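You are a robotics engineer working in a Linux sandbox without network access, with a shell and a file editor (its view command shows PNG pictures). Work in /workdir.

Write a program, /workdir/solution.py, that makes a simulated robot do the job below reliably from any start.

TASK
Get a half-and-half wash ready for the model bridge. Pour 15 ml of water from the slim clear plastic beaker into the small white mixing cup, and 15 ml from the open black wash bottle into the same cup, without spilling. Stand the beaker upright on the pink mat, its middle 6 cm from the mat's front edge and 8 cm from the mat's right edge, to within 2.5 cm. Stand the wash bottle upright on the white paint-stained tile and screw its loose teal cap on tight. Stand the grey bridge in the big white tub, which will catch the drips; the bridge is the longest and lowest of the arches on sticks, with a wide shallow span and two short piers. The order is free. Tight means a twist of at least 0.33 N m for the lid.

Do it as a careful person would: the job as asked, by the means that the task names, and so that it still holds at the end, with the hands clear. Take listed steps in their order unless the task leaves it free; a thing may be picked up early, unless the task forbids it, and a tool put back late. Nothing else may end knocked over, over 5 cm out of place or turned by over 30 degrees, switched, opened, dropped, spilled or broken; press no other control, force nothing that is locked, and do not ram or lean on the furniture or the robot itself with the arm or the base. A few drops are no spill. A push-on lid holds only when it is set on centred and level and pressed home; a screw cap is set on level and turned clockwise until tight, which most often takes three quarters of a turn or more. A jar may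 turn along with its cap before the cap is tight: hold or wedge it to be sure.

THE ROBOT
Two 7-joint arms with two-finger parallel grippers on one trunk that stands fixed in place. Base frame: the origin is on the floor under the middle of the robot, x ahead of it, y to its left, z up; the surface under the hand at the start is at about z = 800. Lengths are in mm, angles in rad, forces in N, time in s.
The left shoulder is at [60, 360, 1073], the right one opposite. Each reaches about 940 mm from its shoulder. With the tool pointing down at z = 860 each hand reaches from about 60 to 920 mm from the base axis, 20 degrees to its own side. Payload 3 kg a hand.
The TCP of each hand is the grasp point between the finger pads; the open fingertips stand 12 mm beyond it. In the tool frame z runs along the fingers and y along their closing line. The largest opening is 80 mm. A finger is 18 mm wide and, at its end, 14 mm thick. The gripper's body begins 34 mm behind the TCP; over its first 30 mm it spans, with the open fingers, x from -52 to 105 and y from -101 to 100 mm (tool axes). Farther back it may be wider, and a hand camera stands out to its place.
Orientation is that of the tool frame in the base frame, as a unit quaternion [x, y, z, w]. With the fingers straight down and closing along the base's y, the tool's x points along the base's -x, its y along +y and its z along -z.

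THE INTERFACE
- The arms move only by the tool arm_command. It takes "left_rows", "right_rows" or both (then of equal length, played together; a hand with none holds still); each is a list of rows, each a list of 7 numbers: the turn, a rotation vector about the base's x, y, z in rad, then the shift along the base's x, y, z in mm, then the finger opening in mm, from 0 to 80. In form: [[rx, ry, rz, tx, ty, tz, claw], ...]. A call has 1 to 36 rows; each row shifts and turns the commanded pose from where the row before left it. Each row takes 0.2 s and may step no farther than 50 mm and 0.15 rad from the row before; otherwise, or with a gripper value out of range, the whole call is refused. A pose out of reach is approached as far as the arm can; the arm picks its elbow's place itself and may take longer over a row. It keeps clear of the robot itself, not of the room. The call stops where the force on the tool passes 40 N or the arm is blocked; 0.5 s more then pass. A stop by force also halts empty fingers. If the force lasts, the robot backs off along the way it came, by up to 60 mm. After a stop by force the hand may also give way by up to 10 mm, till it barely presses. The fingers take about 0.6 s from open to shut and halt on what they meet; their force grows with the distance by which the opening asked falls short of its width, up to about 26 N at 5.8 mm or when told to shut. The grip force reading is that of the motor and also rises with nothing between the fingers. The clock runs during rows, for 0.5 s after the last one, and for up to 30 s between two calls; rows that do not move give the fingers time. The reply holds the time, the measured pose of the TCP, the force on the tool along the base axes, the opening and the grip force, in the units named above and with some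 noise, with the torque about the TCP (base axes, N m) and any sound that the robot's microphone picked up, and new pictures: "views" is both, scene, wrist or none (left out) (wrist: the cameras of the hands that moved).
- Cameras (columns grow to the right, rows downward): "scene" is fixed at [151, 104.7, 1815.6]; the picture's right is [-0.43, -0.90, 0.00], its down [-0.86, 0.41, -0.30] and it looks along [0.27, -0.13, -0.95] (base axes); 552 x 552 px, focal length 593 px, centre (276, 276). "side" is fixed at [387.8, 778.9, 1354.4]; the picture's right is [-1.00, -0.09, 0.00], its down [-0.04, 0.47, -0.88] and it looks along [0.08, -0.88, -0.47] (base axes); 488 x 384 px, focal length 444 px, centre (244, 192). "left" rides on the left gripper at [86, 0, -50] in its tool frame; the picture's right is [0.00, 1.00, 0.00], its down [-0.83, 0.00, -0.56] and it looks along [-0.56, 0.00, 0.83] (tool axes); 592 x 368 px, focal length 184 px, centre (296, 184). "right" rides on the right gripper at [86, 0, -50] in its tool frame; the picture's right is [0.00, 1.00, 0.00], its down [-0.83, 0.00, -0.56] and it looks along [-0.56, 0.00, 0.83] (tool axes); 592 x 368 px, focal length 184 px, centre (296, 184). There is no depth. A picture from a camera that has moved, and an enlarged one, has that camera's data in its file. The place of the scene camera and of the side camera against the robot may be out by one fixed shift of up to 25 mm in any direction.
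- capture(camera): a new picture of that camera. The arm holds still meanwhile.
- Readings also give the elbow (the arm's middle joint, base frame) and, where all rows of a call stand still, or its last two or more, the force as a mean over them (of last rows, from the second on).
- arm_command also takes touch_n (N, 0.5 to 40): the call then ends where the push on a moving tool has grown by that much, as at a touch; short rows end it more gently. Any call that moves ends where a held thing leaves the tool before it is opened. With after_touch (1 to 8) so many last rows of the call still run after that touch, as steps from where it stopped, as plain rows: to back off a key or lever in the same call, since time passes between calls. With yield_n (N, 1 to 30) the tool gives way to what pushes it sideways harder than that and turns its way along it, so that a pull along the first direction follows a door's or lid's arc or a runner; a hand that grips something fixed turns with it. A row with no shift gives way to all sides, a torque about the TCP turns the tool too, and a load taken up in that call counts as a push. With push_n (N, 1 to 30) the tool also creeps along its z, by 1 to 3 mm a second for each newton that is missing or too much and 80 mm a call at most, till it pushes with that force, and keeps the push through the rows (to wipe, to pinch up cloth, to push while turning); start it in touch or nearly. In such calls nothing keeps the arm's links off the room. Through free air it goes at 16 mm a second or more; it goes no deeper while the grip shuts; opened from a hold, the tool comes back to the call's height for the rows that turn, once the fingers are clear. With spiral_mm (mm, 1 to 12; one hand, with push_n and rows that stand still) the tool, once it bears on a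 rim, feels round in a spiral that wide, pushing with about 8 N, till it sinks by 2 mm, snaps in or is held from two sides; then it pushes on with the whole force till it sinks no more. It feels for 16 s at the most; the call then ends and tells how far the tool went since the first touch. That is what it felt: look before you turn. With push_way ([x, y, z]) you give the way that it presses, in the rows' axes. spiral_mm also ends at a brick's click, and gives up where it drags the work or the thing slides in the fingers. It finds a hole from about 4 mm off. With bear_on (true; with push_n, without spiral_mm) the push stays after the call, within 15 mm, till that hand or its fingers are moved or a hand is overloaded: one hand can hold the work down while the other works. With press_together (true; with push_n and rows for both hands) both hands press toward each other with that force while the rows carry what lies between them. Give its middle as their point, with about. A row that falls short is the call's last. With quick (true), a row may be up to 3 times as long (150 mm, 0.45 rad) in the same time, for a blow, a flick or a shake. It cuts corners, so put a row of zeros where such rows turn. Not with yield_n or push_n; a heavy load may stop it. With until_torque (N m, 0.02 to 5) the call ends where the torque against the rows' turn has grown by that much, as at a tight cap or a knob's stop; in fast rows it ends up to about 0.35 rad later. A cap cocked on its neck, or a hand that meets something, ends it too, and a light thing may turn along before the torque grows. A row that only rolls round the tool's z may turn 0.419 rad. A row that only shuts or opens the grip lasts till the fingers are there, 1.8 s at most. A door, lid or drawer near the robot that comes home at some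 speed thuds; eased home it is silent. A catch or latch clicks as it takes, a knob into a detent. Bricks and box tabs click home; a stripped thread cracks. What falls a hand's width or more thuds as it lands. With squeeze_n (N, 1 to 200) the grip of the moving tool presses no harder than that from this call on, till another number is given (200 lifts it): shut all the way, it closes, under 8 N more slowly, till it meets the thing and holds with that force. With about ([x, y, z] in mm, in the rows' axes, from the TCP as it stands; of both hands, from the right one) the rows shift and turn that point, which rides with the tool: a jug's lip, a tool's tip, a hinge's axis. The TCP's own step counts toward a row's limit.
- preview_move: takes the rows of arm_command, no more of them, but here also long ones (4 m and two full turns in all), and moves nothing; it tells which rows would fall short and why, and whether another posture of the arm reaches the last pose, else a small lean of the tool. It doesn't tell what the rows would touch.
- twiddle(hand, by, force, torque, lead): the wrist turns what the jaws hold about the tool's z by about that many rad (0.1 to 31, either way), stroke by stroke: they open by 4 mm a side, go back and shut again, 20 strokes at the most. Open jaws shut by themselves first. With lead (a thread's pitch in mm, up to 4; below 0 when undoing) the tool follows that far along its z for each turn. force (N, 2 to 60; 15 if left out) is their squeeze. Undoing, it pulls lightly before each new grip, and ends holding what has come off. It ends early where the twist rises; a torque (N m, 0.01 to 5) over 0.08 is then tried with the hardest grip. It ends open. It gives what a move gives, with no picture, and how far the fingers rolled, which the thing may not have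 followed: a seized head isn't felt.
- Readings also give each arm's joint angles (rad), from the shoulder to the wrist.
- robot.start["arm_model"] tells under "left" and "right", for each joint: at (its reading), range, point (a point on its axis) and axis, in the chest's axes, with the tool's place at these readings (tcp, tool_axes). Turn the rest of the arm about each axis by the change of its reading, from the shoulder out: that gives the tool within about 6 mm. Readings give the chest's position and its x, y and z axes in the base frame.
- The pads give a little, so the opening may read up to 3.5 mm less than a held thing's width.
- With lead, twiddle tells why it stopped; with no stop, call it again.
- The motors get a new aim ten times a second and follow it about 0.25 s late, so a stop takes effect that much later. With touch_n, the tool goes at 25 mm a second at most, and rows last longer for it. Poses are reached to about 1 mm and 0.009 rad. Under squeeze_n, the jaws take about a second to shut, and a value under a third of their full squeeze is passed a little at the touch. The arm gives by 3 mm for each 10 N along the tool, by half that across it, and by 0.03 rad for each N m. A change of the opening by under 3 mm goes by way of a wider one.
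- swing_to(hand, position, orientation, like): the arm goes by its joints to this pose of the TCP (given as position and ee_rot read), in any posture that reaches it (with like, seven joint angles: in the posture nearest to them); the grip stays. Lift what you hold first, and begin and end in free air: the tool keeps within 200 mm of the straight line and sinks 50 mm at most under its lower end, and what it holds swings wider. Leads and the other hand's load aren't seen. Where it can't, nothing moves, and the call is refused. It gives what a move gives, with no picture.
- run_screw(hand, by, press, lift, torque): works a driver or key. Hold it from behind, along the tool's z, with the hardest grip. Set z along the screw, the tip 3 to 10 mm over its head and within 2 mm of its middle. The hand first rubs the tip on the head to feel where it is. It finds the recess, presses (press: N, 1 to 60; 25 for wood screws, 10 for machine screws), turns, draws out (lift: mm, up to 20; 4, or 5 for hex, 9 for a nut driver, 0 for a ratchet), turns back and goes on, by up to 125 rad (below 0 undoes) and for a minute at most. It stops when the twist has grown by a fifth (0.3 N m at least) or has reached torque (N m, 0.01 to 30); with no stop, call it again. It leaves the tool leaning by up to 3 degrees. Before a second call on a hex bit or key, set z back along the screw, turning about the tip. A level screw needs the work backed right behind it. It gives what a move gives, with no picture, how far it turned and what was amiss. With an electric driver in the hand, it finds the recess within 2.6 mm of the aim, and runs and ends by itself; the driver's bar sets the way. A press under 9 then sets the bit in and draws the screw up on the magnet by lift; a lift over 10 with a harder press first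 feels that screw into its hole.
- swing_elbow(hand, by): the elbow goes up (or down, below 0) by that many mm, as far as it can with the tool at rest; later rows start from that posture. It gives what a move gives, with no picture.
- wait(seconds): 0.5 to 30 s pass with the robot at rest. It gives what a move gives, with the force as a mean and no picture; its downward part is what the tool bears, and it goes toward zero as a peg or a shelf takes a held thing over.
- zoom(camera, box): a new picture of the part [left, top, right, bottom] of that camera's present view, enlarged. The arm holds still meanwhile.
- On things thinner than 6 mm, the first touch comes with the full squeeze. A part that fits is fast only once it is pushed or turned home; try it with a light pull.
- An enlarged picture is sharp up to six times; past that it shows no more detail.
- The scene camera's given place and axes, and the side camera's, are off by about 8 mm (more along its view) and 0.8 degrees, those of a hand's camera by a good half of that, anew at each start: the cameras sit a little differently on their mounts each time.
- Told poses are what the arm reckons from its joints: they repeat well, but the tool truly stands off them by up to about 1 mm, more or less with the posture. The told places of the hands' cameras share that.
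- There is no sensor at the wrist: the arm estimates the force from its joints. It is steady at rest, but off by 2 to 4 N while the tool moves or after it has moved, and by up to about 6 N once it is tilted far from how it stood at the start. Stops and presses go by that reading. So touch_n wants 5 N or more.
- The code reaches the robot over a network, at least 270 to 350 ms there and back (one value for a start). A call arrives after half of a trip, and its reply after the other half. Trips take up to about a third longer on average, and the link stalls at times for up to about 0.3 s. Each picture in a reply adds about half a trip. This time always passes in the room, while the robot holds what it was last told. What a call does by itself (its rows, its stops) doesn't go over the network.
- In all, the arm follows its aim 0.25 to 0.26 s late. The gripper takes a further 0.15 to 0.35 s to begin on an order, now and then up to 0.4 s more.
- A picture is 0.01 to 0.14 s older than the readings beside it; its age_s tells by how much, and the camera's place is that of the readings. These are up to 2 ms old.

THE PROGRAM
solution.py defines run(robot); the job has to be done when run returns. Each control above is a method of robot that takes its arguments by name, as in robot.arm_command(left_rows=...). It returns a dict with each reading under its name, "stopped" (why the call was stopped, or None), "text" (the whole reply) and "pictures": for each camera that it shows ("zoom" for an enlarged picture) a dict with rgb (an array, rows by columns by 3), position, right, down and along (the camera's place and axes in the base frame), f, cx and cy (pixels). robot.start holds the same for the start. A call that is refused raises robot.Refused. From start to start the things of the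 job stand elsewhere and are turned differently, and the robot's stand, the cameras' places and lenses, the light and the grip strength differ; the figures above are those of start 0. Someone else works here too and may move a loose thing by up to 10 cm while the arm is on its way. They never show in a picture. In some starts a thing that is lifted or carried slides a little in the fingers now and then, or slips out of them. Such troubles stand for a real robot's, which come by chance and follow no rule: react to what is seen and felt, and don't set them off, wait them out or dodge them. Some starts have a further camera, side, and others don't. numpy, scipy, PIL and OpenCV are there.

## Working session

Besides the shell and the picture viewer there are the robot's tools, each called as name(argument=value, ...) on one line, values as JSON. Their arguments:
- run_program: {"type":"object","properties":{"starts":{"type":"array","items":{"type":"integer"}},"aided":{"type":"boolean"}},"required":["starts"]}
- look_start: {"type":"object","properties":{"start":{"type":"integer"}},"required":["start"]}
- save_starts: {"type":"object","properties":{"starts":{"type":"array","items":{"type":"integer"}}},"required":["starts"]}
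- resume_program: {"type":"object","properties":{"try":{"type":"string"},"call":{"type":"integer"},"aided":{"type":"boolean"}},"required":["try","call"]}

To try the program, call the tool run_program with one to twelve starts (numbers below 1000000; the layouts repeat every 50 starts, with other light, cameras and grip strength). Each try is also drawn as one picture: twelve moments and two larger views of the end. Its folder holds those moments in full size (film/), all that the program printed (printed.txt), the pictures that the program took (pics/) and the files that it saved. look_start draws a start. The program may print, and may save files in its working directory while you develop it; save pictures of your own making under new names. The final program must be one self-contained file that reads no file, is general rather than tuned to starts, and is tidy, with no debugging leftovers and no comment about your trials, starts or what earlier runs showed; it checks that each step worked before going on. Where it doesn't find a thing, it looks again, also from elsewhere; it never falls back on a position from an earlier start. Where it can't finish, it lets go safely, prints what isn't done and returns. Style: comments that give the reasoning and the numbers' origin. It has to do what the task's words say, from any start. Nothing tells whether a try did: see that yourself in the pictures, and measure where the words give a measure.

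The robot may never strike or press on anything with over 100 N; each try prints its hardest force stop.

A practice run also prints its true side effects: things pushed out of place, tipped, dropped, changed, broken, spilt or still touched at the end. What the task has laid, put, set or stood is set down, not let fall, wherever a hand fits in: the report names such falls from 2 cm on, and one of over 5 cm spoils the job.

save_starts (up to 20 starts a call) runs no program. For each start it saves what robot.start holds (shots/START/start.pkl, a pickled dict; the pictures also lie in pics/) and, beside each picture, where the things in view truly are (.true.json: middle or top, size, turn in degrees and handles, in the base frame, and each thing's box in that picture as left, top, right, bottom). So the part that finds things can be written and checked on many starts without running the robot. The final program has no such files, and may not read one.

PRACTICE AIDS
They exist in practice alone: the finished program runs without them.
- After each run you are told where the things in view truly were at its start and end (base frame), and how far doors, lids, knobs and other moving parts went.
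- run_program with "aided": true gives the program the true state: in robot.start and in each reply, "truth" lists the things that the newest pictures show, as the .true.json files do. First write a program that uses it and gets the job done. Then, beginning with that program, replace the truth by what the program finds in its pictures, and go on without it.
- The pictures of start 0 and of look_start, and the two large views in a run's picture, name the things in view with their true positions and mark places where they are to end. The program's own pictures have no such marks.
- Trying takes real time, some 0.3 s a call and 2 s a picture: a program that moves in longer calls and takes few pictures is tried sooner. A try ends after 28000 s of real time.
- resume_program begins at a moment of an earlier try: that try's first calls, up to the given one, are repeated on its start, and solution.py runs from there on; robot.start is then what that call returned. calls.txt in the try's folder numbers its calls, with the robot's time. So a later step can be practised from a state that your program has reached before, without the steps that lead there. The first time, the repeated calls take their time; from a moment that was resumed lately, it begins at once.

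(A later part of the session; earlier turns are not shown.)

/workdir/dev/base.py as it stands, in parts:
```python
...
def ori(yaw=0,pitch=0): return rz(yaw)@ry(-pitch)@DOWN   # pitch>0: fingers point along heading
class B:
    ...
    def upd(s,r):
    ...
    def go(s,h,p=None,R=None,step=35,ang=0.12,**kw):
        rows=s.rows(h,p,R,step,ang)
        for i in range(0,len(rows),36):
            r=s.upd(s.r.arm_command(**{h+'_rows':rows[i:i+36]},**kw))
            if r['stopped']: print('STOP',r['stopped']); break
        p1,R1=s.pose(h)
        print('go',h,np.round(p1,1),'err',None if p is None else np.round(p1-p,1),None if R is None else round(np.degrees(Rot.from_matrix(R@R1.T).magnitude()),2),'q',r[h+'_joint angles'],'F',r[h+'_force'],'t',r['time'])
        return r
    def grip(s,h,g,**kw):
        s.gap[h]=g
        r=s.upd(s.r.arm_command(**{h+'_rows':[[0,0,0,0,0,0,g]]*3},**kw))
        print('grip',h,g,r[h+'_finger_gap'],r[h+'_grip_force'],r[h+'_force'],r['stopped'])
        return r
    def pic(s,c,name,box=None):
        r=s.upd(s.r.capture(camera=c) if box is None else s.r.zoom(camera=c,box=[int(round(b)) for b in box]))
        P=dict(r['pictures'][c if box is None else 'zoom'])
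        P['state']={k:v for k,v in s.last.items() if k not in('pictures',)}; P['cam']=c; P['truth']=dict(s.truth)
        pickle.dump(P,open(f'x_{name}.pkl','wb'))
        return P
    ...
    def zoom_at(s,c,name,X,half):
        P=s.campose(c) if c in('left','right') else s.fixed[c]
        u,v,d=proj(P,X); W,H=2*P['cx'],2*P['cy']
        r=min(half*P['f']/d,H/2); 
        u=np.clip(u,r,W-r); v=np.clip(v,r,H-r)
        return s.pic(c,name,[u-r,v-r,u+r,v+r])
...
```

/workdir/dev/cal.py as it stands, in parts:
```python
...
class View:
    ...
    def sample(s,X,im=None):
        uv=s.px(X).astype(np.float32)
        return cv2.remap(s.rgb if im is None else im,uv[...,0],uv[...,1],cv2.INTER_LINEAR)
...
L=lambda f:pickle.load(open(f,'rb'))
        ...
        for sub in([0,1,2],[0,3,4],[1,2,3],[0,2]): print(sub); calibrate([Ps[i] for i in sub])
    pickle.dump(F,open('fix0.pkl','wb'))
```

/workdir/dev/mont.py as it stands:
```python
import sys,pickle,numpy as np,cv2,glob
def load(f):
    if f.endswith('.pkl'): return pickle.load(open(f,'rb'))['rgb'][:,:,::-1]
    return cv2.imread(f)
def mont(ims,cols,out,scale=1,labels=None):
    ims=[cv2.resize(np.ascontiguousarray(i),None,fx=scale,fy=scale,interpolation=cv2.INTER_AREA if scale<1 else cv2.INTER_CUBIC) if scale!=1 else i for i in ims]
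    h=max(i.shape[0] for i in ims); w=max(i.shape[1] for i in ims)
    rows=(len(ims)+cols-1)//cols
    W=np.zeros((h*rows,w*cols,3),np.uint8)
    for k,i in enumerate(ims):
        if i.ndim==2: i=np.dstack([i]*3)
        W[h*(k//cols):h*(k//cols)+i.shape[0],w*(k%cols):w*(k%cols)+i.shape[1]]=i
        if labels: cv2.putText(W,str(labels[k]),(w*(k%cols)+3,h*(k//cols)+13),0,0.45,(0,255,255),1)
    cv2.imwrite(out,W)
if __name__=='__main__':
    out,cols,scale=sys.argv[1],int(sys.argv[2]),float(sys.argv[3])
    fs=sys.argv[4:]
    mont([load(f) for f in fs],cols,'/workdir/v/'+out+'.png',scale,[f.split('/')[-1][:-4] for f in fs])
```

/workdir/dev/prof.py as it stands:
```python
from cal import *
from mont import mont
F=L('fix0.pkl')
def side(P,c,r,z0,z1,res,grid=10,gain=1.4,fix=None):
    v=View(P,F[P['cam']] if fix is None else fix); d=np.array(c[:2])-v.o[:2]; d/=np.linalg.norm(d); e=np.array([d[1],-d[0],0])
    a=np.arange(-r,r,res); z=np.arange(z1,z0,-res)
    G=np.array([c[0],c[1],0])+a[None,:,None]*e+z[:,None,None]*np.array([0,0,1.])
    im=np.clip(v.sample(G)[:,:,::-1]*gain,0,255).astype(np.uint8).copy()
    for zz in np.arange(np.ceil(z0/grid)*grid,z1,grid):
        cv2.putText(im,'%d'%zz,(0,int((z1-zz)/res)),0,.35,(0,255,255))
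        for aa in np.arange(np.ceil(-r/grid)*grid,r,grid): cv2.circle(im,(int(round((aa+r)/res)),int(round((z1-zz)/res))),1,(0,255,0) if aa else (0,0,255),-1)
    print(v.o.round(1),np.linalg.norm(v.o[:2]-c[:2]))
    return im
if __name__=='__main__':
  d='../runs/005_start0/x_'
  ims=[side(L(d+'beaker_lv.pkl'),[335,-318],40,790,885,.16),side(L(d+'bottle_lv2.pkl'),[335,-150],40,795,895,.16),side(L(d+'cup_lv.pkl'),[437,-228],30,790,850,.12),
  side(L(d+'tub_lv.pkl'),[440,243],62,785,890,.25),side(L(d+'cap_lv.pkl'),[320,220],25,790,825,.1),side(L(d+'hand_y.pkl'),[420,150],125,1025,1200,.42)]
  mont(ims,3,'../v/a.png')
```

View /workdir/v/a.png

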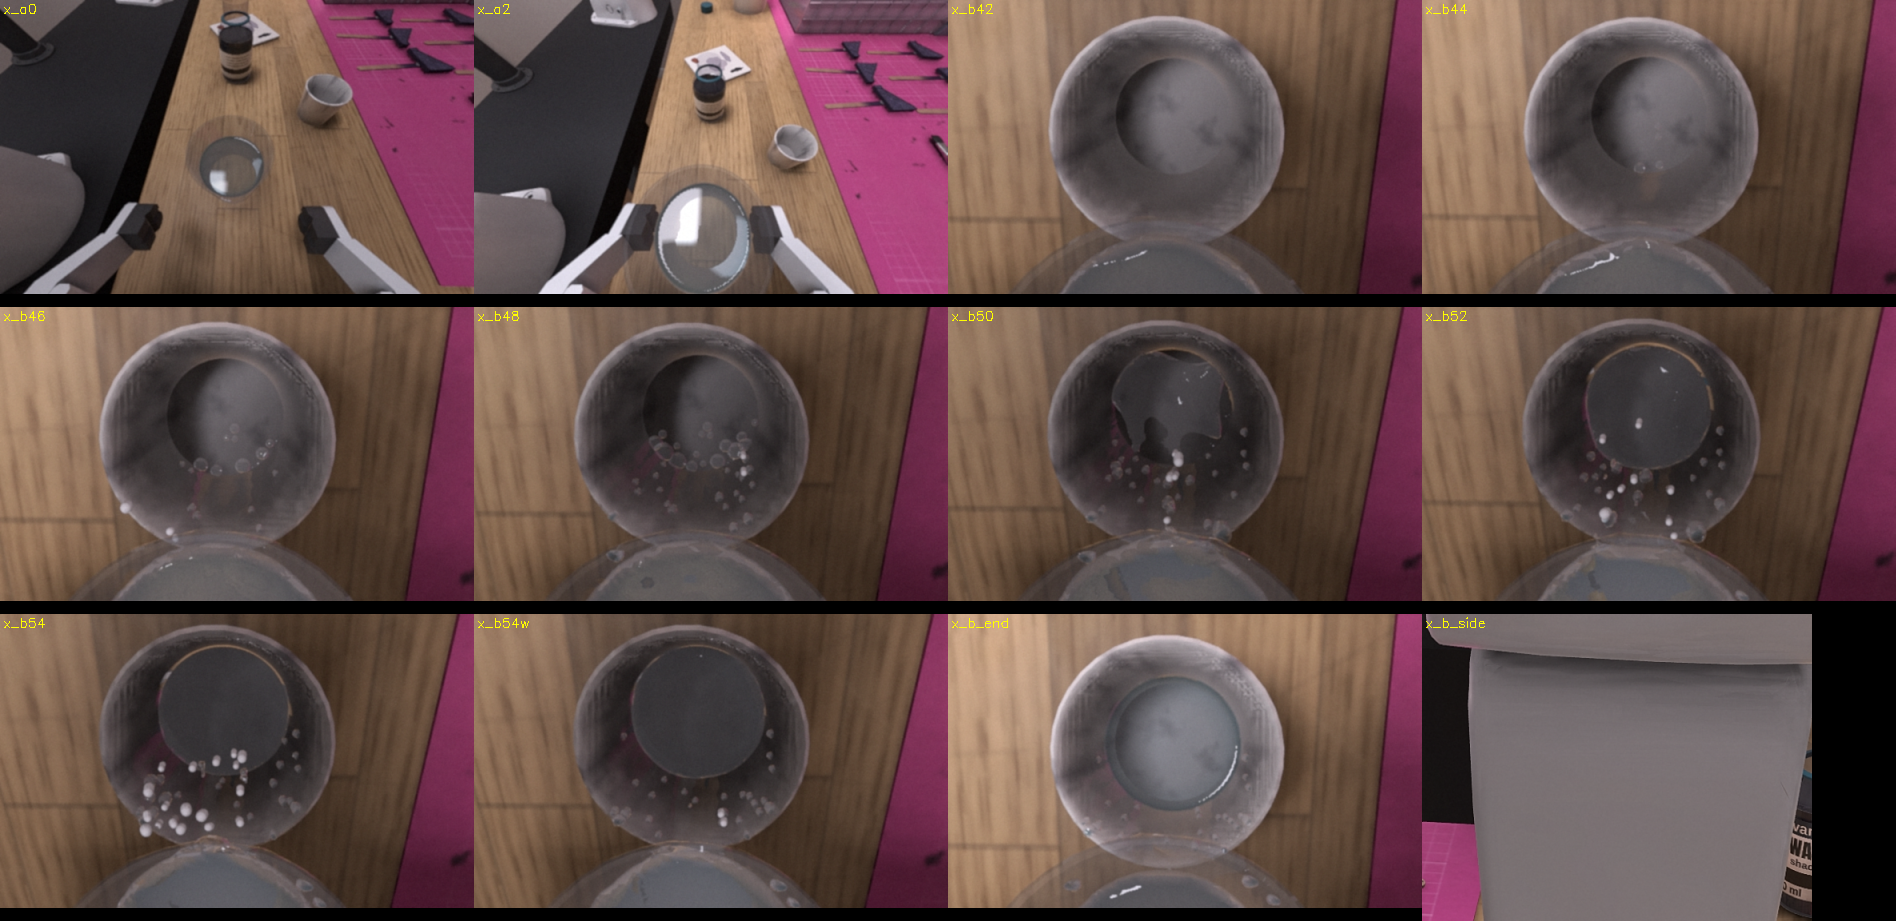

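View /workdir/v/b.png

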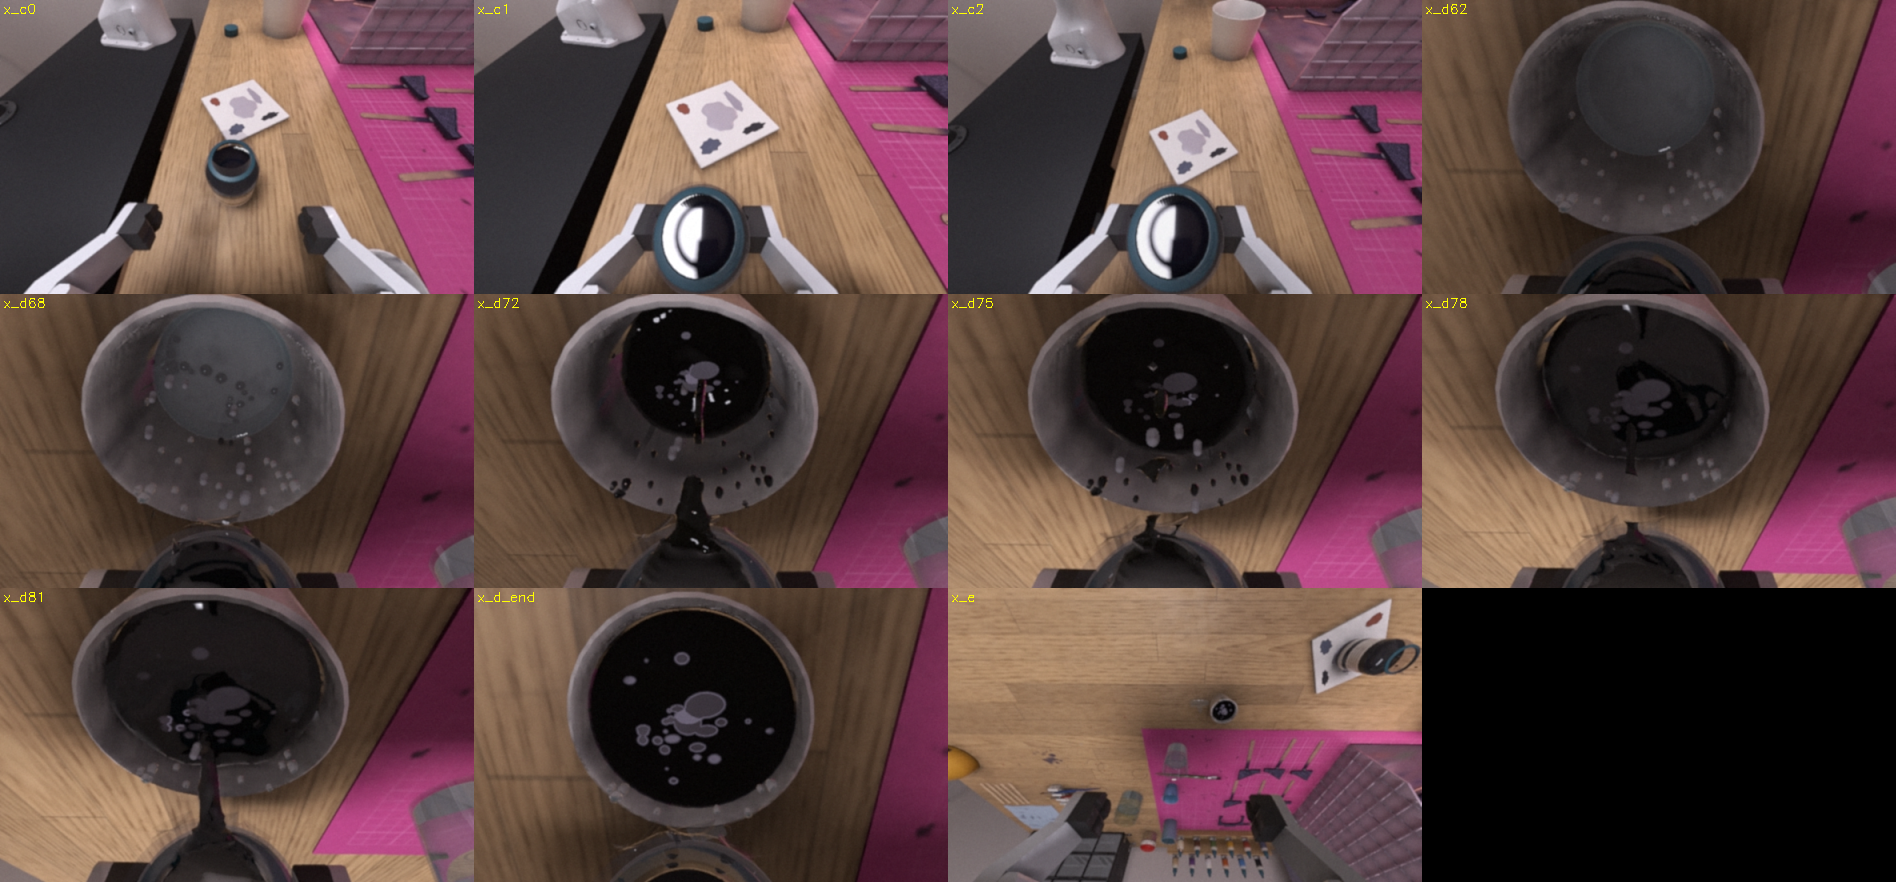

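```bash
cd /workdir/dev && cat > lv.py <<'E'
from cal import *
from mont import mont
F=L('fix0.pkl')
def unwrap(v,c):
    a=np.radians(np.arange(0,360,1.)); z=np.arange(48,-6,-.25)
    r=18+5*z/42
    G=np.stack([c[0]+r[:,None]*np.cos(a),c[1]+r[:,None]*np.sin(a),800+z[:,None]+0*a],-1)
    im=np.clip(v.sample(G)[:,:,::-1]*1.8,0,255).astype(np.uint8).copy()
    for zz in range(0,45,5):
        y=int((48-zz)*4); cv2.putText(im,str(zz),(0,y),0,.35,(0,255,255))
        for x in range(15,360,30): cv2.circle(im,(x,y),1,(0,255,0),-1)
    return im
d='../runs/006_start0/x_'
N='b42 b48 b50 b52 b54 b54w b_end d62 d68 d72 d75 d78 d81 d_end'.split()
mont([unwrap(View(L(d+n+'.pkl'),F['right']),[437,-228]) for n in N],5,'../v/a.png',labels=N)
mont([np.clip(L(d+n+'.pkl')['rgb'][:,:,::-1]*1.5,0,255).astype(np.uint8) for n in ['b46','b54','b_end','d_end']],2,'../v/b.png',1.4)
E
python3 lv.py; grep "^go" ../runs/006_start0/printed.txt | sed -n 7,17p | cut -c1-200
```

```text
go right [ 437.5 -274.4  861.5] err [ 0.5 -0.2 -0.1] 0.31 q [0.14, -0.007, 0.021, 2.728, 0.918, 0.538, 0.908] F [-2.0, 2.1, -2.6] t 20.8
go right [ 436.8 -274.   860.6] err [-0.2  0.2 -0.5] 0.27 q [0.155, -0.014, 0.038, 2.745, 0.815, 0.473, 1.018] F [-0.7, -0.2, -1.7] t 23.2
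go right [ 436.7 -274.5  862. ] err [-0.3 -0.4 -0.3] 0.26 q [0.155, -0.019, 0.044, 2.749, 0.745, 0.466, 1.091] F [-2.2, 0.8, -1.0] t 25.4
go right [ 437.  -274.1  863.8] err [ 0.  -0.2  0.3] 0.35 q [0.161, -0.03, 0.052, 2.759, 0.693, 0.438, 1.147] F [-1.9, 0.3, -2.5] t 27.5
go right [ 437.3 -273.8  864.1] err [ 0.3 -0.  -0.6] 0.44 q [0.157, -0.03, 0.058, 2.759, 0.606, 0.435, 1.234] F [-2.3, 0.4, -1.1] t 29.6
go right [ 436.9 -272.9  866.6] err [-0.1  0.6  0.7] 0.41 q [0.157, -0.044, 0.068, 2.773, 0.534, 0.41, 1.306] F [0.0, -0.1, -1.6] t 31.8
go right [ 436.8 -273.4  866.8] err [-0.2 -0.1 -0.3] 0.26 q [0.15, -0.044, 0.075, 2.772, 0.445, 0.414, 1.382] F [-1.1, -0.8, -1.6] t 34.0
go right [ 437.  -272.9  868.3] err [ 0.   0.1 -0. ] 0.32 q [0.143, -0.051, 0.084, 2.775, 0.368, 0.412, 1.463] F [-1.1, 0.0, -2.3] t 36.1
go right [ 436.7 -274.4  861.6] err [-0.3 -0.2  0. ] 0.26 q [0.147, -0.009, 0.017, 2.731, 0.901, 0.531, 0.923] F [-2.6, 1.3, -1.4] t 43.2
go right [ 437.1 -294.8  900. ] err [0.1 0.7 0. ] 0.15 q [-0.056, 0.091, -0.178, 2.615, 1.162, 1.239, 0.445] F [-1.7, 1.1, 0.4] t 46.4
go right [ 560.4 -320.4  890. ] err [ 0.4 -0.4  0. ] 0.23 q [-0.079, 0.386, -0.162, 2.204, 1.157, 1.321, 0.545] F [-1.1, 0.2, 0.1] t 49.0
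```

View /workdir/v/a.png

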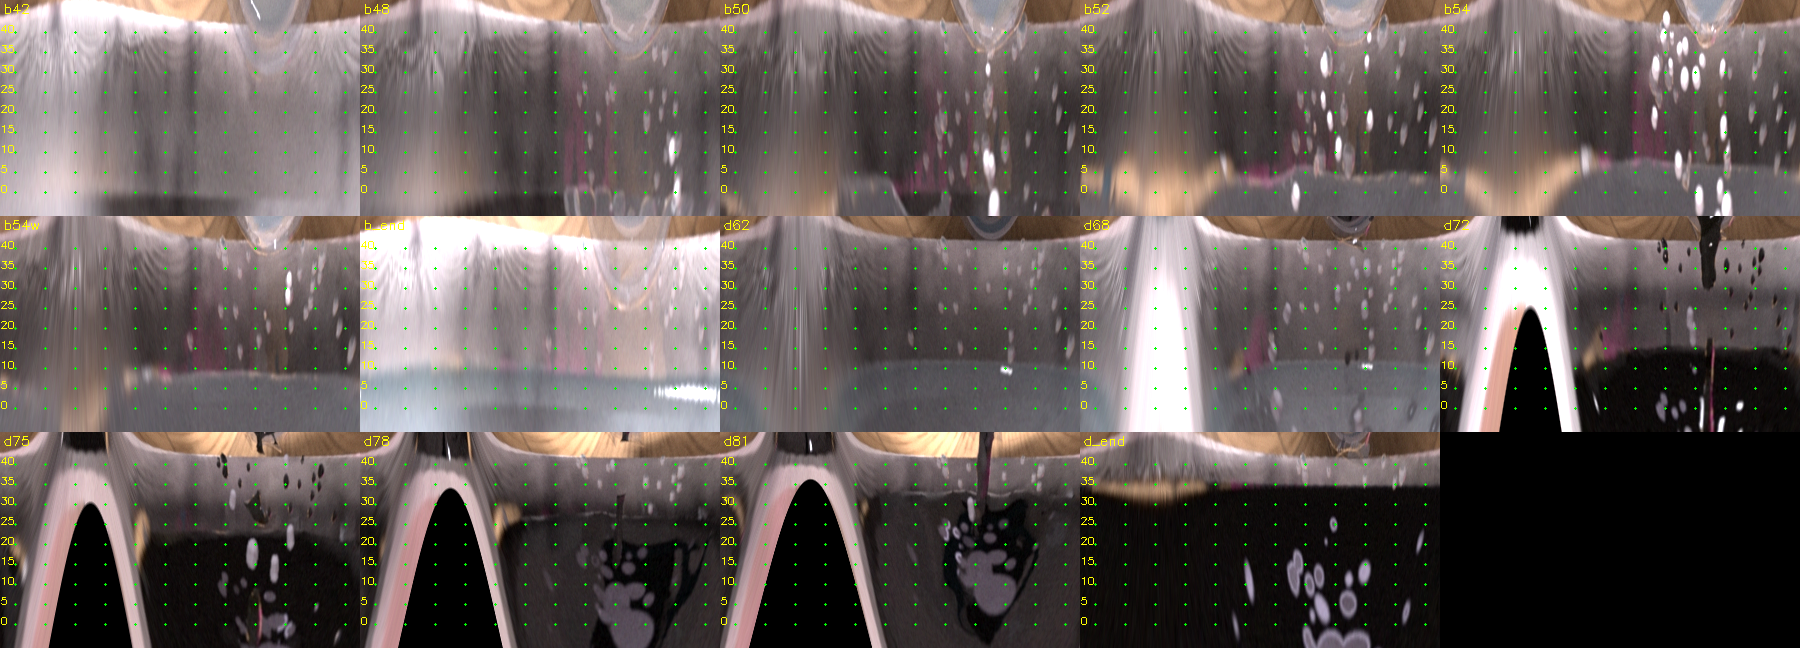

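View /workdir/v/b.png

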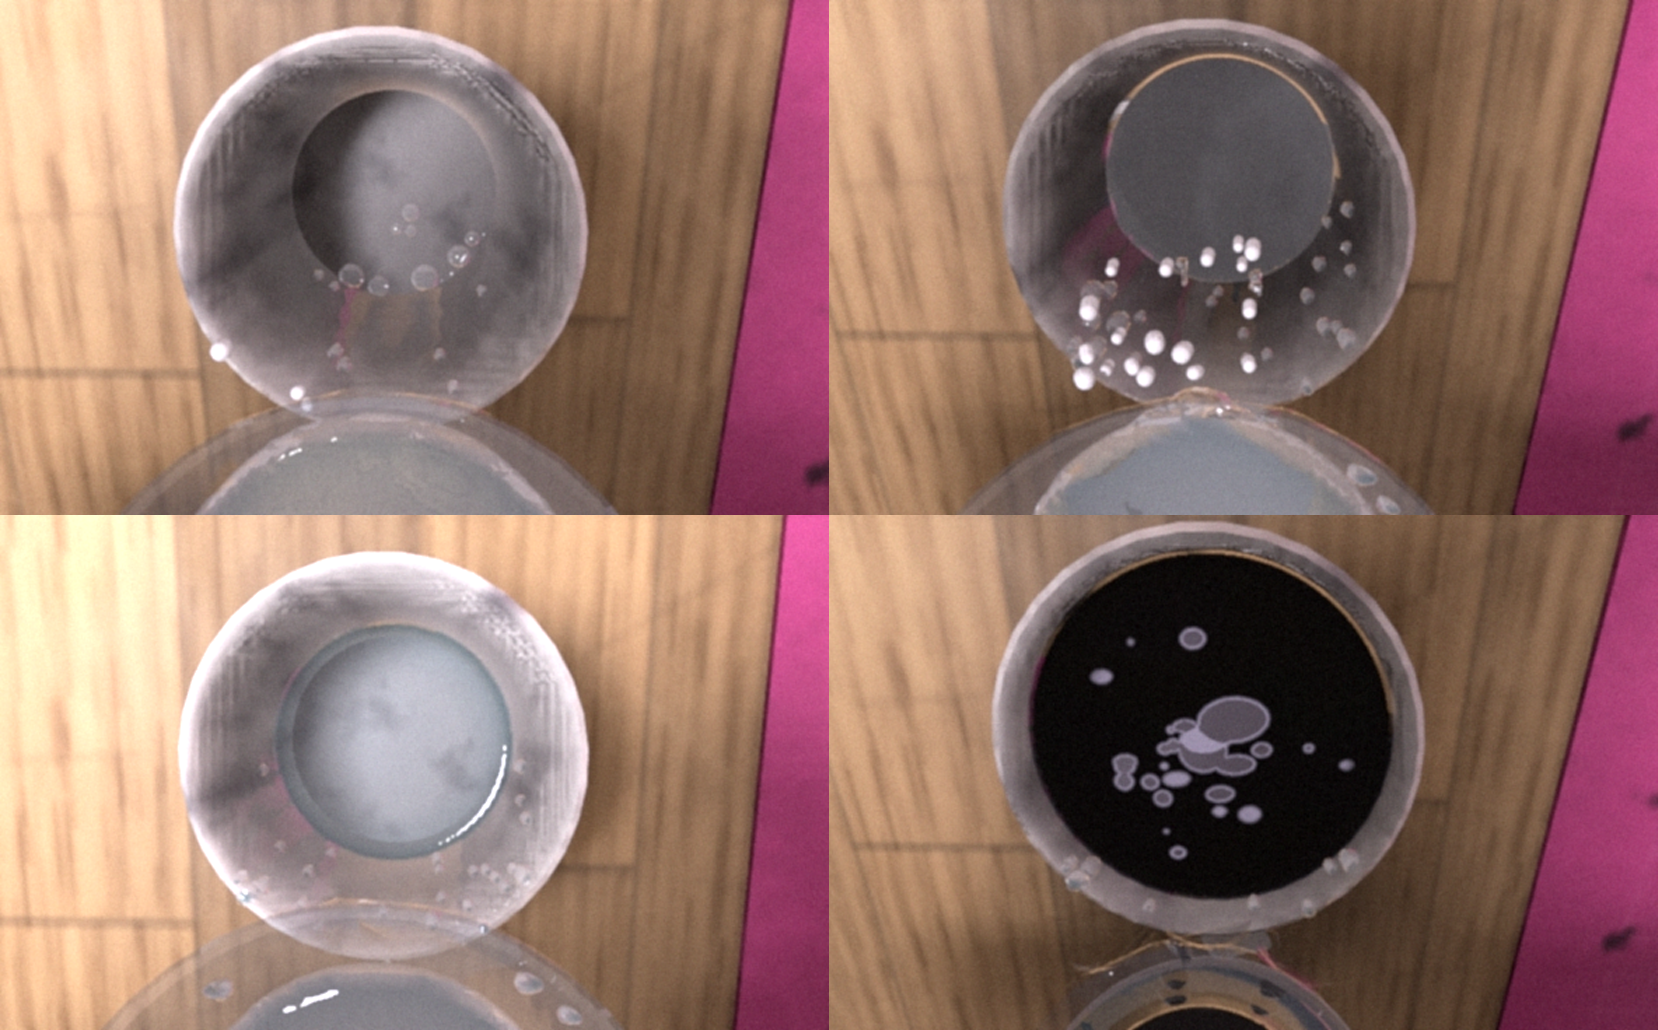

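```bash
cd /workdir && cat > dev/e4.py <<'E'
def run(robot):
    b=B(robot); h='right'
    b.go(h,[450,-330,980],ori(90,-10)); b.zoom_at(h,'puddle',[437,-250,810],70)
    b.go(h,[560,-470,960],ori(90,50)); b.go(h,[560,-470,885],ori(90,56)); b.zoom_at(h,'bk',[560,-319,838],45)
    b.go(h,[560,-470,1000],ori(90,50)); b.go(h,[347,-280,1000],ori(90,56));  b.go(h,[347,-280,950],ori(90,56))
    h='left'; T=b.truth
    b.go(h,[320,220,900],ori(90)); b.go(h,[320,220,814.5],ori(90),step=15); b.grip(h,0)
    b.go(h,[320,220,940],ori(90)); b.go(h,[347,-30,925],ori(90)); b.go(h,[347,-30,916],ori(90))
    z=lambda n:(b.zoom_at('right',n,[347,-30,880],45),print(T.get('lid'),T.get('wash bottle')))
    z('k0'); b.pic('left','l0')
    r=b.go(h,[347,-30,890],ori(90),step=2,touch_n=6); z('k1')
    for i in range(6):
        r=b.upd(robot.arm_command(left_rows=[[0,0,-.17,0,0,0,0]]*6,push_n=28 if i else 10,until_torque=.55))
        print(i,r['stopped'],r['left_position'],r['left_force'],r['left_ft_torque'],r['left_finger_gap'],r['left_joint angles'],r['time']); z(f'k{i+2}')
        if r['stopped']: print(r['text']); break
    b.grip(h,60); b.go(h,[347,-30,980]); z('k9')
E
cat dev/base.py dev/e4.py > solution.py; tail -2 runs/006_start0/calls.txt
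```

```text
67 110.4 s arm_command
68 110.7 s capture
```

resume_program(try="006_start0", call=67, aided=true)

```text
start 0: the program ran to its end; ended at 162 s after 33 calls; force stops 0; side effects: none; picture: runs/007_start0/film.png
truly, at the start (base frame, mm): water beaker middle [335.0, -318.0, 836.0], turned 70.0 degrees; mixing cup middle [437.0, -228.0, 821.0], turned -175.0 degrees; craft mat middle [800.0, 70.0, 792.0], turned -90.0 degrees; wash bottle middle [335.0, -150.0, 845.0], turned 132.0 degrees; palette tile middle [347.0, -29.0, 803.0], turned 120.0 degrees; low model bridge arch middle [771.0, 209.0, 810.0], turned -104.0 degrees; slop tub middle [440.0, 243.0, 840.0], turned -19.0 degrees; booth light switch middle [720.0, 138.0, 1181.0], turned to 24.0 degrees (shut -24.0, open 24.0); booth fan switch middle [706.0, 192.0, 1181.0], turned to -24.0 degrees (shut -24.0, open 24.0); flat paintbrush middle [655.0, -290.0, 806.0], turned 86.0 degrees; mixing cup middle [710.0, -340.0, 823.0], turned -70.0 degrees; left-hand brick wing wall middle [595.0, -124.0, 806.0], turned -87.0 degrees; right-hand stone wing wall middle [595.0, 18.0, 806.0], turned -88.0 degrees; right-hand brick wing wall middle [590.0, -54.0, 806.0], turned -93.0 degrees; rinse jar middle [760.0, -470.0, 842.0], turned -90.0 degrees; left-hand stone wing wall middle [739.0, 23.0, 806.0], turned -94.0 degrees
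truly, at the end (base frame, mm): water beaker middle [560.0, -319.0, 838.0], turned 70.0 degrees; mixing cup middle [437.0, -228.0, 821.0], turned -175.0 degrees; craft mat middle [800.0, 70.0, 792.0], turned -90.0 degrees; wash bottle middle [357.0, -32.0, 852.0], turned 31.0 degrees; palette tile middle [347.0, -29.0, 803.0], turned 120.0 degrees; low model bridge arch middle [771.0, 209.0, 810.0], turned -104.0 degrees; slop tub middle [383.0, 316.0, 840.0], turned -21.0 degrees; lid middle [357.0, -32.0, 893.0], turned -79.0 degrees; right-hand brick wing wall middle [590.0, -54.0, 806.0], turned -93.0 degrees; right-hand stone wing wall middle [595.0, 18.0, 806.0], turned -88.0 degrees; left-hand brick wing wall middle [595.0, -124.0, 806.0], turned -87.0 degrees; flat paintbrush middle [655.0, -290.0, 806.0], turned 86.0 degrees; mixing cup middle [710.0, -340.0, 823.0], turned -70.0 degrees
truly, parts that move: booth light switch turns from -24 (shut) to 24 (open) degrees: 24 at the start, 24 to 24 on the way, 24 at the end; booth fan switch turns from -24 (shut) to 24 (open) degrees: -24 at the start, -24 to -24 on the way, -24 at the end
124.0, 'tilt': 0, 'foot_top_z': [807.0, 897.0]}
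1 None [349.6, -30.8, 900.6] [-1.8, 5.5, 23.4] [-0.09, 0.09, 0.03] 32.5 [-1.0, -0.284, 1.963, 2.429, 0.449, 0.642, 0.147] 146.4
{'name': 'lid', 'centre': [350.0, -31.0, 894.0], 'size': [34.0, 34.0, 16.0], 'yaw': 153.0, 'tilt': 1, 'foot_top_z': [886.0, 902.0]} {'name': 'wash bottle', 'centre': [349.0, -31.0, 852.0], 'size': [44.0, 44.0, 90.0], 'yaw': 123.0, 'tilt': 1, 'foot_top_z': [806.0, 897.0]}
2 None [349.4, -31.7, 899.0] [0.6, 3.4, 26.9] [0.07, 0.02, 0.03] 32.5 [-1.175, -0.206, 2.133, 2.438, 0.309, 0.606, -0.775] 149.0
{'name': 'lid', 'centre': [349.0, -32.0, 893.0], 'size': [34.0, 34.0, 16.0], 'yaw': 95.0, 'tilt': 1, 'foot_top_z': [885.0, 902.0]} {'name': 'wash bottle', 'centre': [349.0, -31.0, 852.0], 'size': [44.0, 44.0, 90.0], 'yaw': 122.0, 'tilt': 1, 'foot_top_z': [806.0, 897.0]}
3 None [349.1, -31.6, 898.1] [-0.1, 3.3, 29.2] [0.04, 0.17, 0.01] 32.5 [-1.312, -0.175, 2.267, 2.438, 0.241, 0.602, -1.747] 151.6
{'name': 'lid', 'centre': [349.0, -32.0, 893.0], 'size': [34.0, 34.0, 16.0], 'yaw': 36.0, 'tilt': 1, 'foot_top_z': [885.0, 901.0]} {'name': 'wash bottle', 'centre': [349.0, -32.0, 852.0], 'size': [44.0, 44.0, 90.0], 'yaw': 122.0, 'tilt': 0, 'foot_top_z': [807.0, 897.0]}
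4 None [349.5, -32.9, 898.0] [0.0, 0.3, 27.0] [0.16, 0.3, 0.06] 32.5 [-1.419, -0.157, 2.37, 2.44, 0.201, 0.59, -2.731] 154.5
{'name': 'lid', 'centre': [350.0, -33.0, 892.0], 'size': [34.0, 34.0, 16.0], 'yaw': -22.0, 'tilt': 0, 'foot_top_z': [884.0, 901.0]} {'name': 'wash bottle', 'centre': [350.0, -33.0, 852.0], 'size': [44.0, 44.0, 90.0], 'yaw': 88.0, 'tilt': 0, 'foot_top_z': [807.0, 897.0]}
5 None [348.2, -33.2, 897.9] [1.5, 0.4, 23.6] [-0.17, 0.13, 0.14] 32.5 [-1.789, -0.119, 2.735, 2.447, 0.077, 0.572, -3.656] 157.1
{'name': 'lid', 'centre': [348.0, -33.0, 892.0], 'size': [34.0, 34.0, 16.0], 'yaw': -80.0, 'tilt': 1, 'foot_top_z': [884.0, 901.0]} {'name': 'wash bottle', 'centre': [349.0, -34.0, 852.0], 'size': [44.0, 44.0, 90.0], 'yaw': 30.0, 'tilt': 1, 'foot_top_z': [806.0, 897.0]}
grip left 60 59.5 0.0 [0.5, -0.6, -2.7] None
go left [346.9 -25.3 968. ] err [ -0.1   4.7 -12. ] None q [-1.667, 0.063, 2.597, 2.424, -0.044, 0.77, -3.588] F [0.5, 2.2, -2.4] t 161.4
{'name': 'lid', 'centre': [357.0, -32.0, 893.0], 'size': [34.0, 34.0, 16.0], 'yaw': -79.0, 'tilt': 0, 'foot_top_z': [885.0, 901.0]} {'name': 'wash bottle', 'centre': [357.0, -32.0, 852.0], 'size': [44.0, 44.0, 90.0], 'yaw': 31.0, 'tilt': 0, 'foot_top_z': [807.0, 897.0]}
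```

```bash
cd /workdir; cd $(ls -d runs/* | tail -1); pwd; python3 ../../dev/mont.py a 4 0.8 x_*.pkl;  grep -vE "^(left|right|chest)" printed.txt | tail -n +6| cut -c1-330
```

```text
/workdir/runs/007_start0
go right [ 346.9 -280.5  949.8] err [-0.1 -0.5 -0.2] 0.21 q [-0.728, -0.429, 0.515, 2.913, 1.162, 1.375, -2.595] F [-1.8, 1.2, 0.2] t 124.7
go left [319.6 220.8 899.9] err [-0.4  0.8 -0.1] 0.3 q [0.106, -0.483, 0.517, 3.03, 0.419, 0.586, 1.789] F [0.3, 2.2, -0.5] t 128.3
go left [319.6 220.  814.6] err [-0.4  0.   0.1] 0.36 q [-0.25, -0.035, 0.812, 3.032, 0.227, 0.134, 1.904] F [1.2, -0.3, 0.4] t 130.6
grip left 0 32.5 26.2 [1.3, 1.9, 0.2] None
go left [320.1 219.6 940.2] err [ 0.1 -0.4  0.2] 0.3 q [0.01, -0.679, 0.611, 2.991, 0.52, 0.803, 1.702] F [0.6, 1.4, -0.5] t 134.3
go left [347.  -30.2 925. ] err [ 0.  -0.2  0. ] 0.2 q [-0.738, -0.44, 1.688, 2.403, 0.641, 0.792, 2.053] F [1.0, 2.1, 0.9] t 136.7
go left [347.5 -29.6 915.7] err [ 0.5  0.4 -0.3] 0.16 q [-0.77, -0.475, 1.724, 2.403, 0.691, 0.789, 2.018] F [0.5, 0.2, -0.1] t 137.7
{'name': 'lid', 'centre': [347.0, -29.0, 909.0], 'size': [34.0, 34.0, 16.0], 'yaw': -90.0, 'tilt': 0, 'foot_top_z': [901.0, 917.0]} {'name': 'wash bottle', 'centre': [347.0, -30.0, 852.0], 'size': [44.0, 44.0, 90.0], 'yaw': 132.0, 'tilt': 0, 'foot_top_z': [807.0, 897.0]}
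STOP stopped in row 9 (left hand): the force on the tool changed by as much as was asked; the commanded pose now lies on the row's line, as far along as the tool got
go left [347.2 -29.2 902.2] err [ 0.2  0.8 12.2] 0.11 q [-0.775, -0.648, 1.73, 2.384, 0.895, 0.871, 1.887] F [0.5, 1.5, 0.2] t 141.3
{'name': 'lid', 'centre': [347.0, -29.0, 896.0], 'size': [34.0, 34.0, 16.0], 'yaw': -90.0, 'tilt': 0, 'foot_top_z': [887.0, 904.0]} {'name': 'wash bottle', 'centre': [347.0, -29.0, 852.0], 'size': [44.0, 44.0, 90.0], 'yaw': 132.0, 'tilt': 0, 'foot_top_z': [807.0, 897.0]}
0 None [348.2, -29.8, 901.1] [-0.7, 2.6, 9.2] [-0.12, -0.13, 0.04] 32.5 [-0.848, -0.445, 1.817, 2.41, 0.677, 0.733, 1.007] 143.9
{'name': 'lid', 'centre': [348.0, -30.0, 895.0], 'size': [34.0, 34.0, 16.0], 'yaw': -148.0, 'tilt': 0, 'foot_top_z': [887.0, 903.0]} {'name': 'wash bottle', 'centre': [348.0, -30.0, 852.0], 'size': [44.0, 44.0, 90.0], 'yaw': 124.0, 'tilt': 0, 'foot_top_z': [807.0, 897.0]}
1 None [349.6, -30.8, 900.6] [-1.8, 5.5, 23.4] [-0.09, 0.09, 0.03] 32.5 [-1.0, -0.284, 1.963, 2.429, 0.449, 0.642, 0.147] 146.4
{'name': 'lid', 'centre': [350.0, -31.0, 894.0], 'size': [34.0, 34.0, 16.0], 'yaw': 153.0, 'tilt': 1, 'foot_top_z': [886.0, 902.0]} {'name': 'wash bottle', 'centre': [349.0, -31.0, 852.0], 'size': [44.0, 44.0, 90.0], 'yaw': 123.0, 'tilt': 1, 'foot_top_z': [806.0, 897.0]}
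2 None [349.4, -31.7, 899.0] [0.6, 3.4, 26.9] [0.07, 0.02, 0.03] 32.5 [-1.175, -0.206, 2.133, 2.438, 0.309, 0.606, -0.775] 149.0
{'name': 'lid', 'centre': [349.0, -32.0, 893.0], 'size': [34.0, 34.0, 16.0], 'yaw': 95.0, 'tilt': 1, 'foot_top_z': [885.0, 902.0]} {'name': 'wash bottle', 'centre': [349.0, -31.0, 852.0], 'size': [44.0, 44.0, 90.0], 'yaw': 122.0, 'tilt': 1, 'foot_top_z': [806.0, 897.0]}
3 None [349.1, -31.6, 898.1] [-0.1, 3.3, 29.2] [0.04, 0.17, 0.01] 32.5 [-1.312, -0.175, 2.267, 2.438, 0.241, 0.602, -1.747] 151.6
{'name': 'lid', 'centre': [349.0, -32.0, 893.0], 'size': [34.0, 34.0, 16.0], 'yaw': 36.0, 'tilt': 1, 'foot_top_z': [885.0, 901.0]} {'name': 'wash bottle', 'centre': [349.0, -32.0, 852.0], 'size': [44.0, 44.0, 90.0], 'yaw': 122.0, 'tilt': 0, 'foot_top_z': [807.0, 897.0]}
4 None [349.5, -32.9, 898.0] [0.0, 0.3, 27.0] [0.16, 0.3, 0.06] 32.5 [-1.419, -0.157, 2.37, 2.44, 0.201, 0.59, -2.731] 154.5
{'name': 'lid', 'centre': [350.0, -33.0, 892.0], 'size': [34.0, 34.0, 16.0], 'yaw': -22.0, 'tilt': 0, 'foot_top_z': [884.0, 901.0]} {'name': 'wash bottle', 'centre': [350.0, -33.0, 852.0], 'size': [44.0, 44.0, 90.0], 'yaw': 88.0, 'tilt': 0, 'foot_top_z': [807.0, 897.0]}
5 None [348.2, -33.2, 897.9] [1.5, 0.4, 23.6] [-0.17, 0.13, 0.14] 32.5 [-1.789, -0.119, 2.735, 2.447, 0.077, 0.572, -3.656] 157.1
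{'name': 'lid', 'centre': [348.0, -33.0, 892.0], 'size': [34.0, 34.0, 16.0], 'yaw': -80.0, 'tilt': 1, 'foot_top_z': [884.0, 901.0]} {'name': 'wash bottle', 'centre': [349.0, -34.0, 852.0], 'size': [44.0, 44.0, 90.0], 'yaw': 30.0, 'tilt': 1, 'foot_top_z': [806.0, 897.0]}
grip left 60 59.5 0.0 [0.5, -0.6, -2.7] None
go left [346.9 -25.3 968. ] err [ -0.1   4.7 -12. ] None q [-1.667, 0.063, 2.597, 2.424, -0.044, 0.77, -3.588] F [0.5, 2.2, -2.4] t 161.4
{'name': 'lid', 'centre': [357.0, -32.0, 893.0], 'size': [34.0, 34.0, 16.0], 'yaw': -79.0, 'tilt': 0, 'foot_top_z': [885.0, 901.0]} {'name': 'wash bottle', 'centre': [357.0, -32.0, 852.0], 'size': [44.0, 44.0, 90.0], 'yaw': 31.0, 'tilt': 0, 'foot_top_z': [807.0, 897.0]}
```

View /workdir/v/a.png

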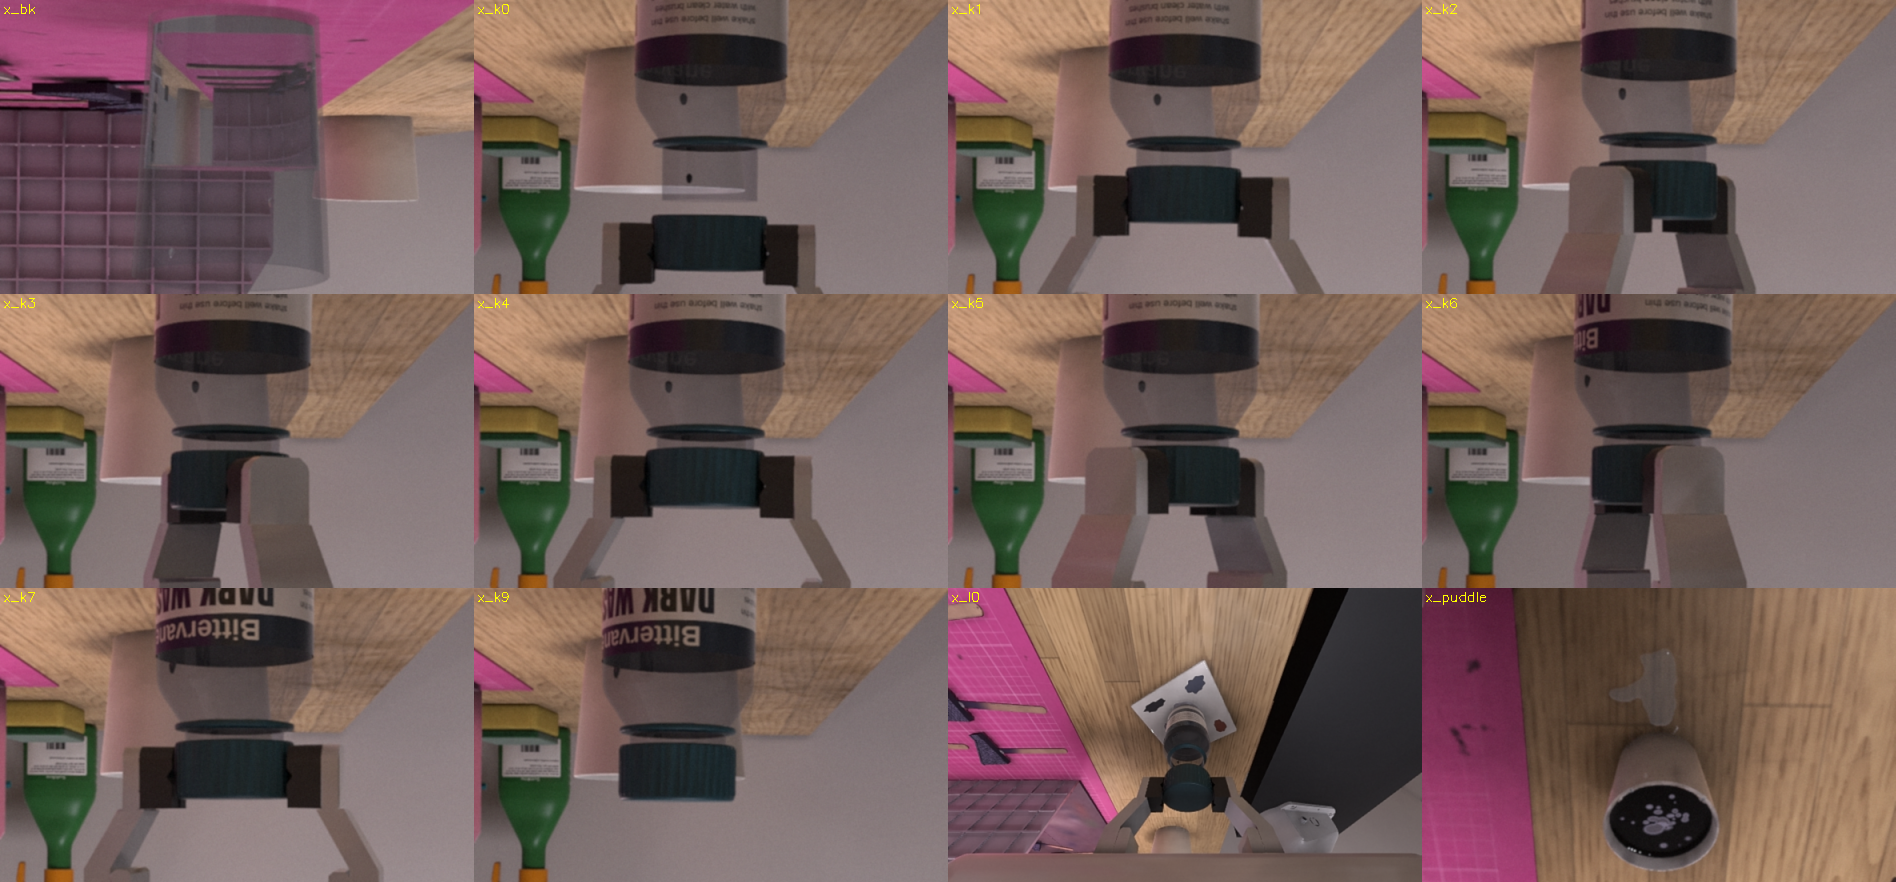

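```bash
cd /workdir/dev && python3 -c "
from prof import *
d='../runs/007_start0/x_'
ims=[side(L(d+'bk.pkl'),[560,-319],40,795,885,.14,5),side(L(d+'k4.pkl'),[349,-32],45,850,930,.14,5),side(L('../runs/005_start0/x_hand_x.pkl'),[420,150],125,1025,1230,.36)]
mont(ims,3,'../v/a.png')
"; grep -n "slop" ../runs/007_start0/printed.txt | head; python3 -c "
import pickle,glob,os
for f in sorted(glob.glob('../runs/00[67]*/x_*.pkl')):
    P=pickle.load(open(f,'rb')); t=P['truth'].get('slop tub'); print(P['state']['time'],t and t['centre'],end='; ')
"
```

```text
[ 555.7 -542.9  840.6] 223.91091350615116
[ 341.9 -353.   906.2] 321.0410779916935
[ 415.  -323.3 1085.7] 473.36945481959793
8.4 [440.0, 243.0, 840.0]; 13.1 [440.0, 243.0, 840.0]; 15.2 [440.0, 243.0, 840.0]; 23.2 [440.0, 243.0, 840.0]; 25.4 [440.0, 243.0, 840.0]; 27.5 [440.0, 243.0, 840.0]; 29.6 [440.0, 243.0, 840.0]; 31.8 [440.0, 243.0, 840.0]; 34.0 [440.0, 243.0, 840.0]; 36.1 [440.0, 243.0, 840.0]; 40.5 [440.0, 243.0, 840.0]; 43.2 [440.0, 243.0, 840.0]; 40.5 [440.0, 243.0, 840.0]; 59.7 [440.0, 243.0, 840.0]; 63.9 [440.0, 243.0, 840.0]; 66.0 [440.0, 243.0, 840.0]; 75.7 [440.0, 243.0, 840.0]; 78.4 [440.0, 243.0, 840.0]; 80.8 [440.0, 243.0, 840.0]; 85.6 [440.0, 243.0, 840.0]; 87.8 [440.0, 243.0, 840.0]; 89.9 [440.0, 243.0, 840.0]; 92.2 [440.0, 243.0, 840.0]; 110.4 [440.0, 243.0, 840.0]; 118.6 [440.0, 243.0, 840.0]; 137.7 [383.0, 316.0, 840.0]; 141.3 [383.0, 316.0, 840.0]; 143.9 [383.0, 316.0, 840.0]; 146.4 [383.0, 316.0, 840.0]; 149.0 [383.0, 316.0, 840.0]; 151.6 [383.0, 316.0, 840.0]; 154.5 [383.0, 316.0, 840.0]; 157.1 [383.0, 316.0, 840.0]; 161.4 [383.0, 316.0, 840.0]; 137.7 [383.0, 316.0, 840.0]; 114.0 [440.0, 243.0, 840.0]; 
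```

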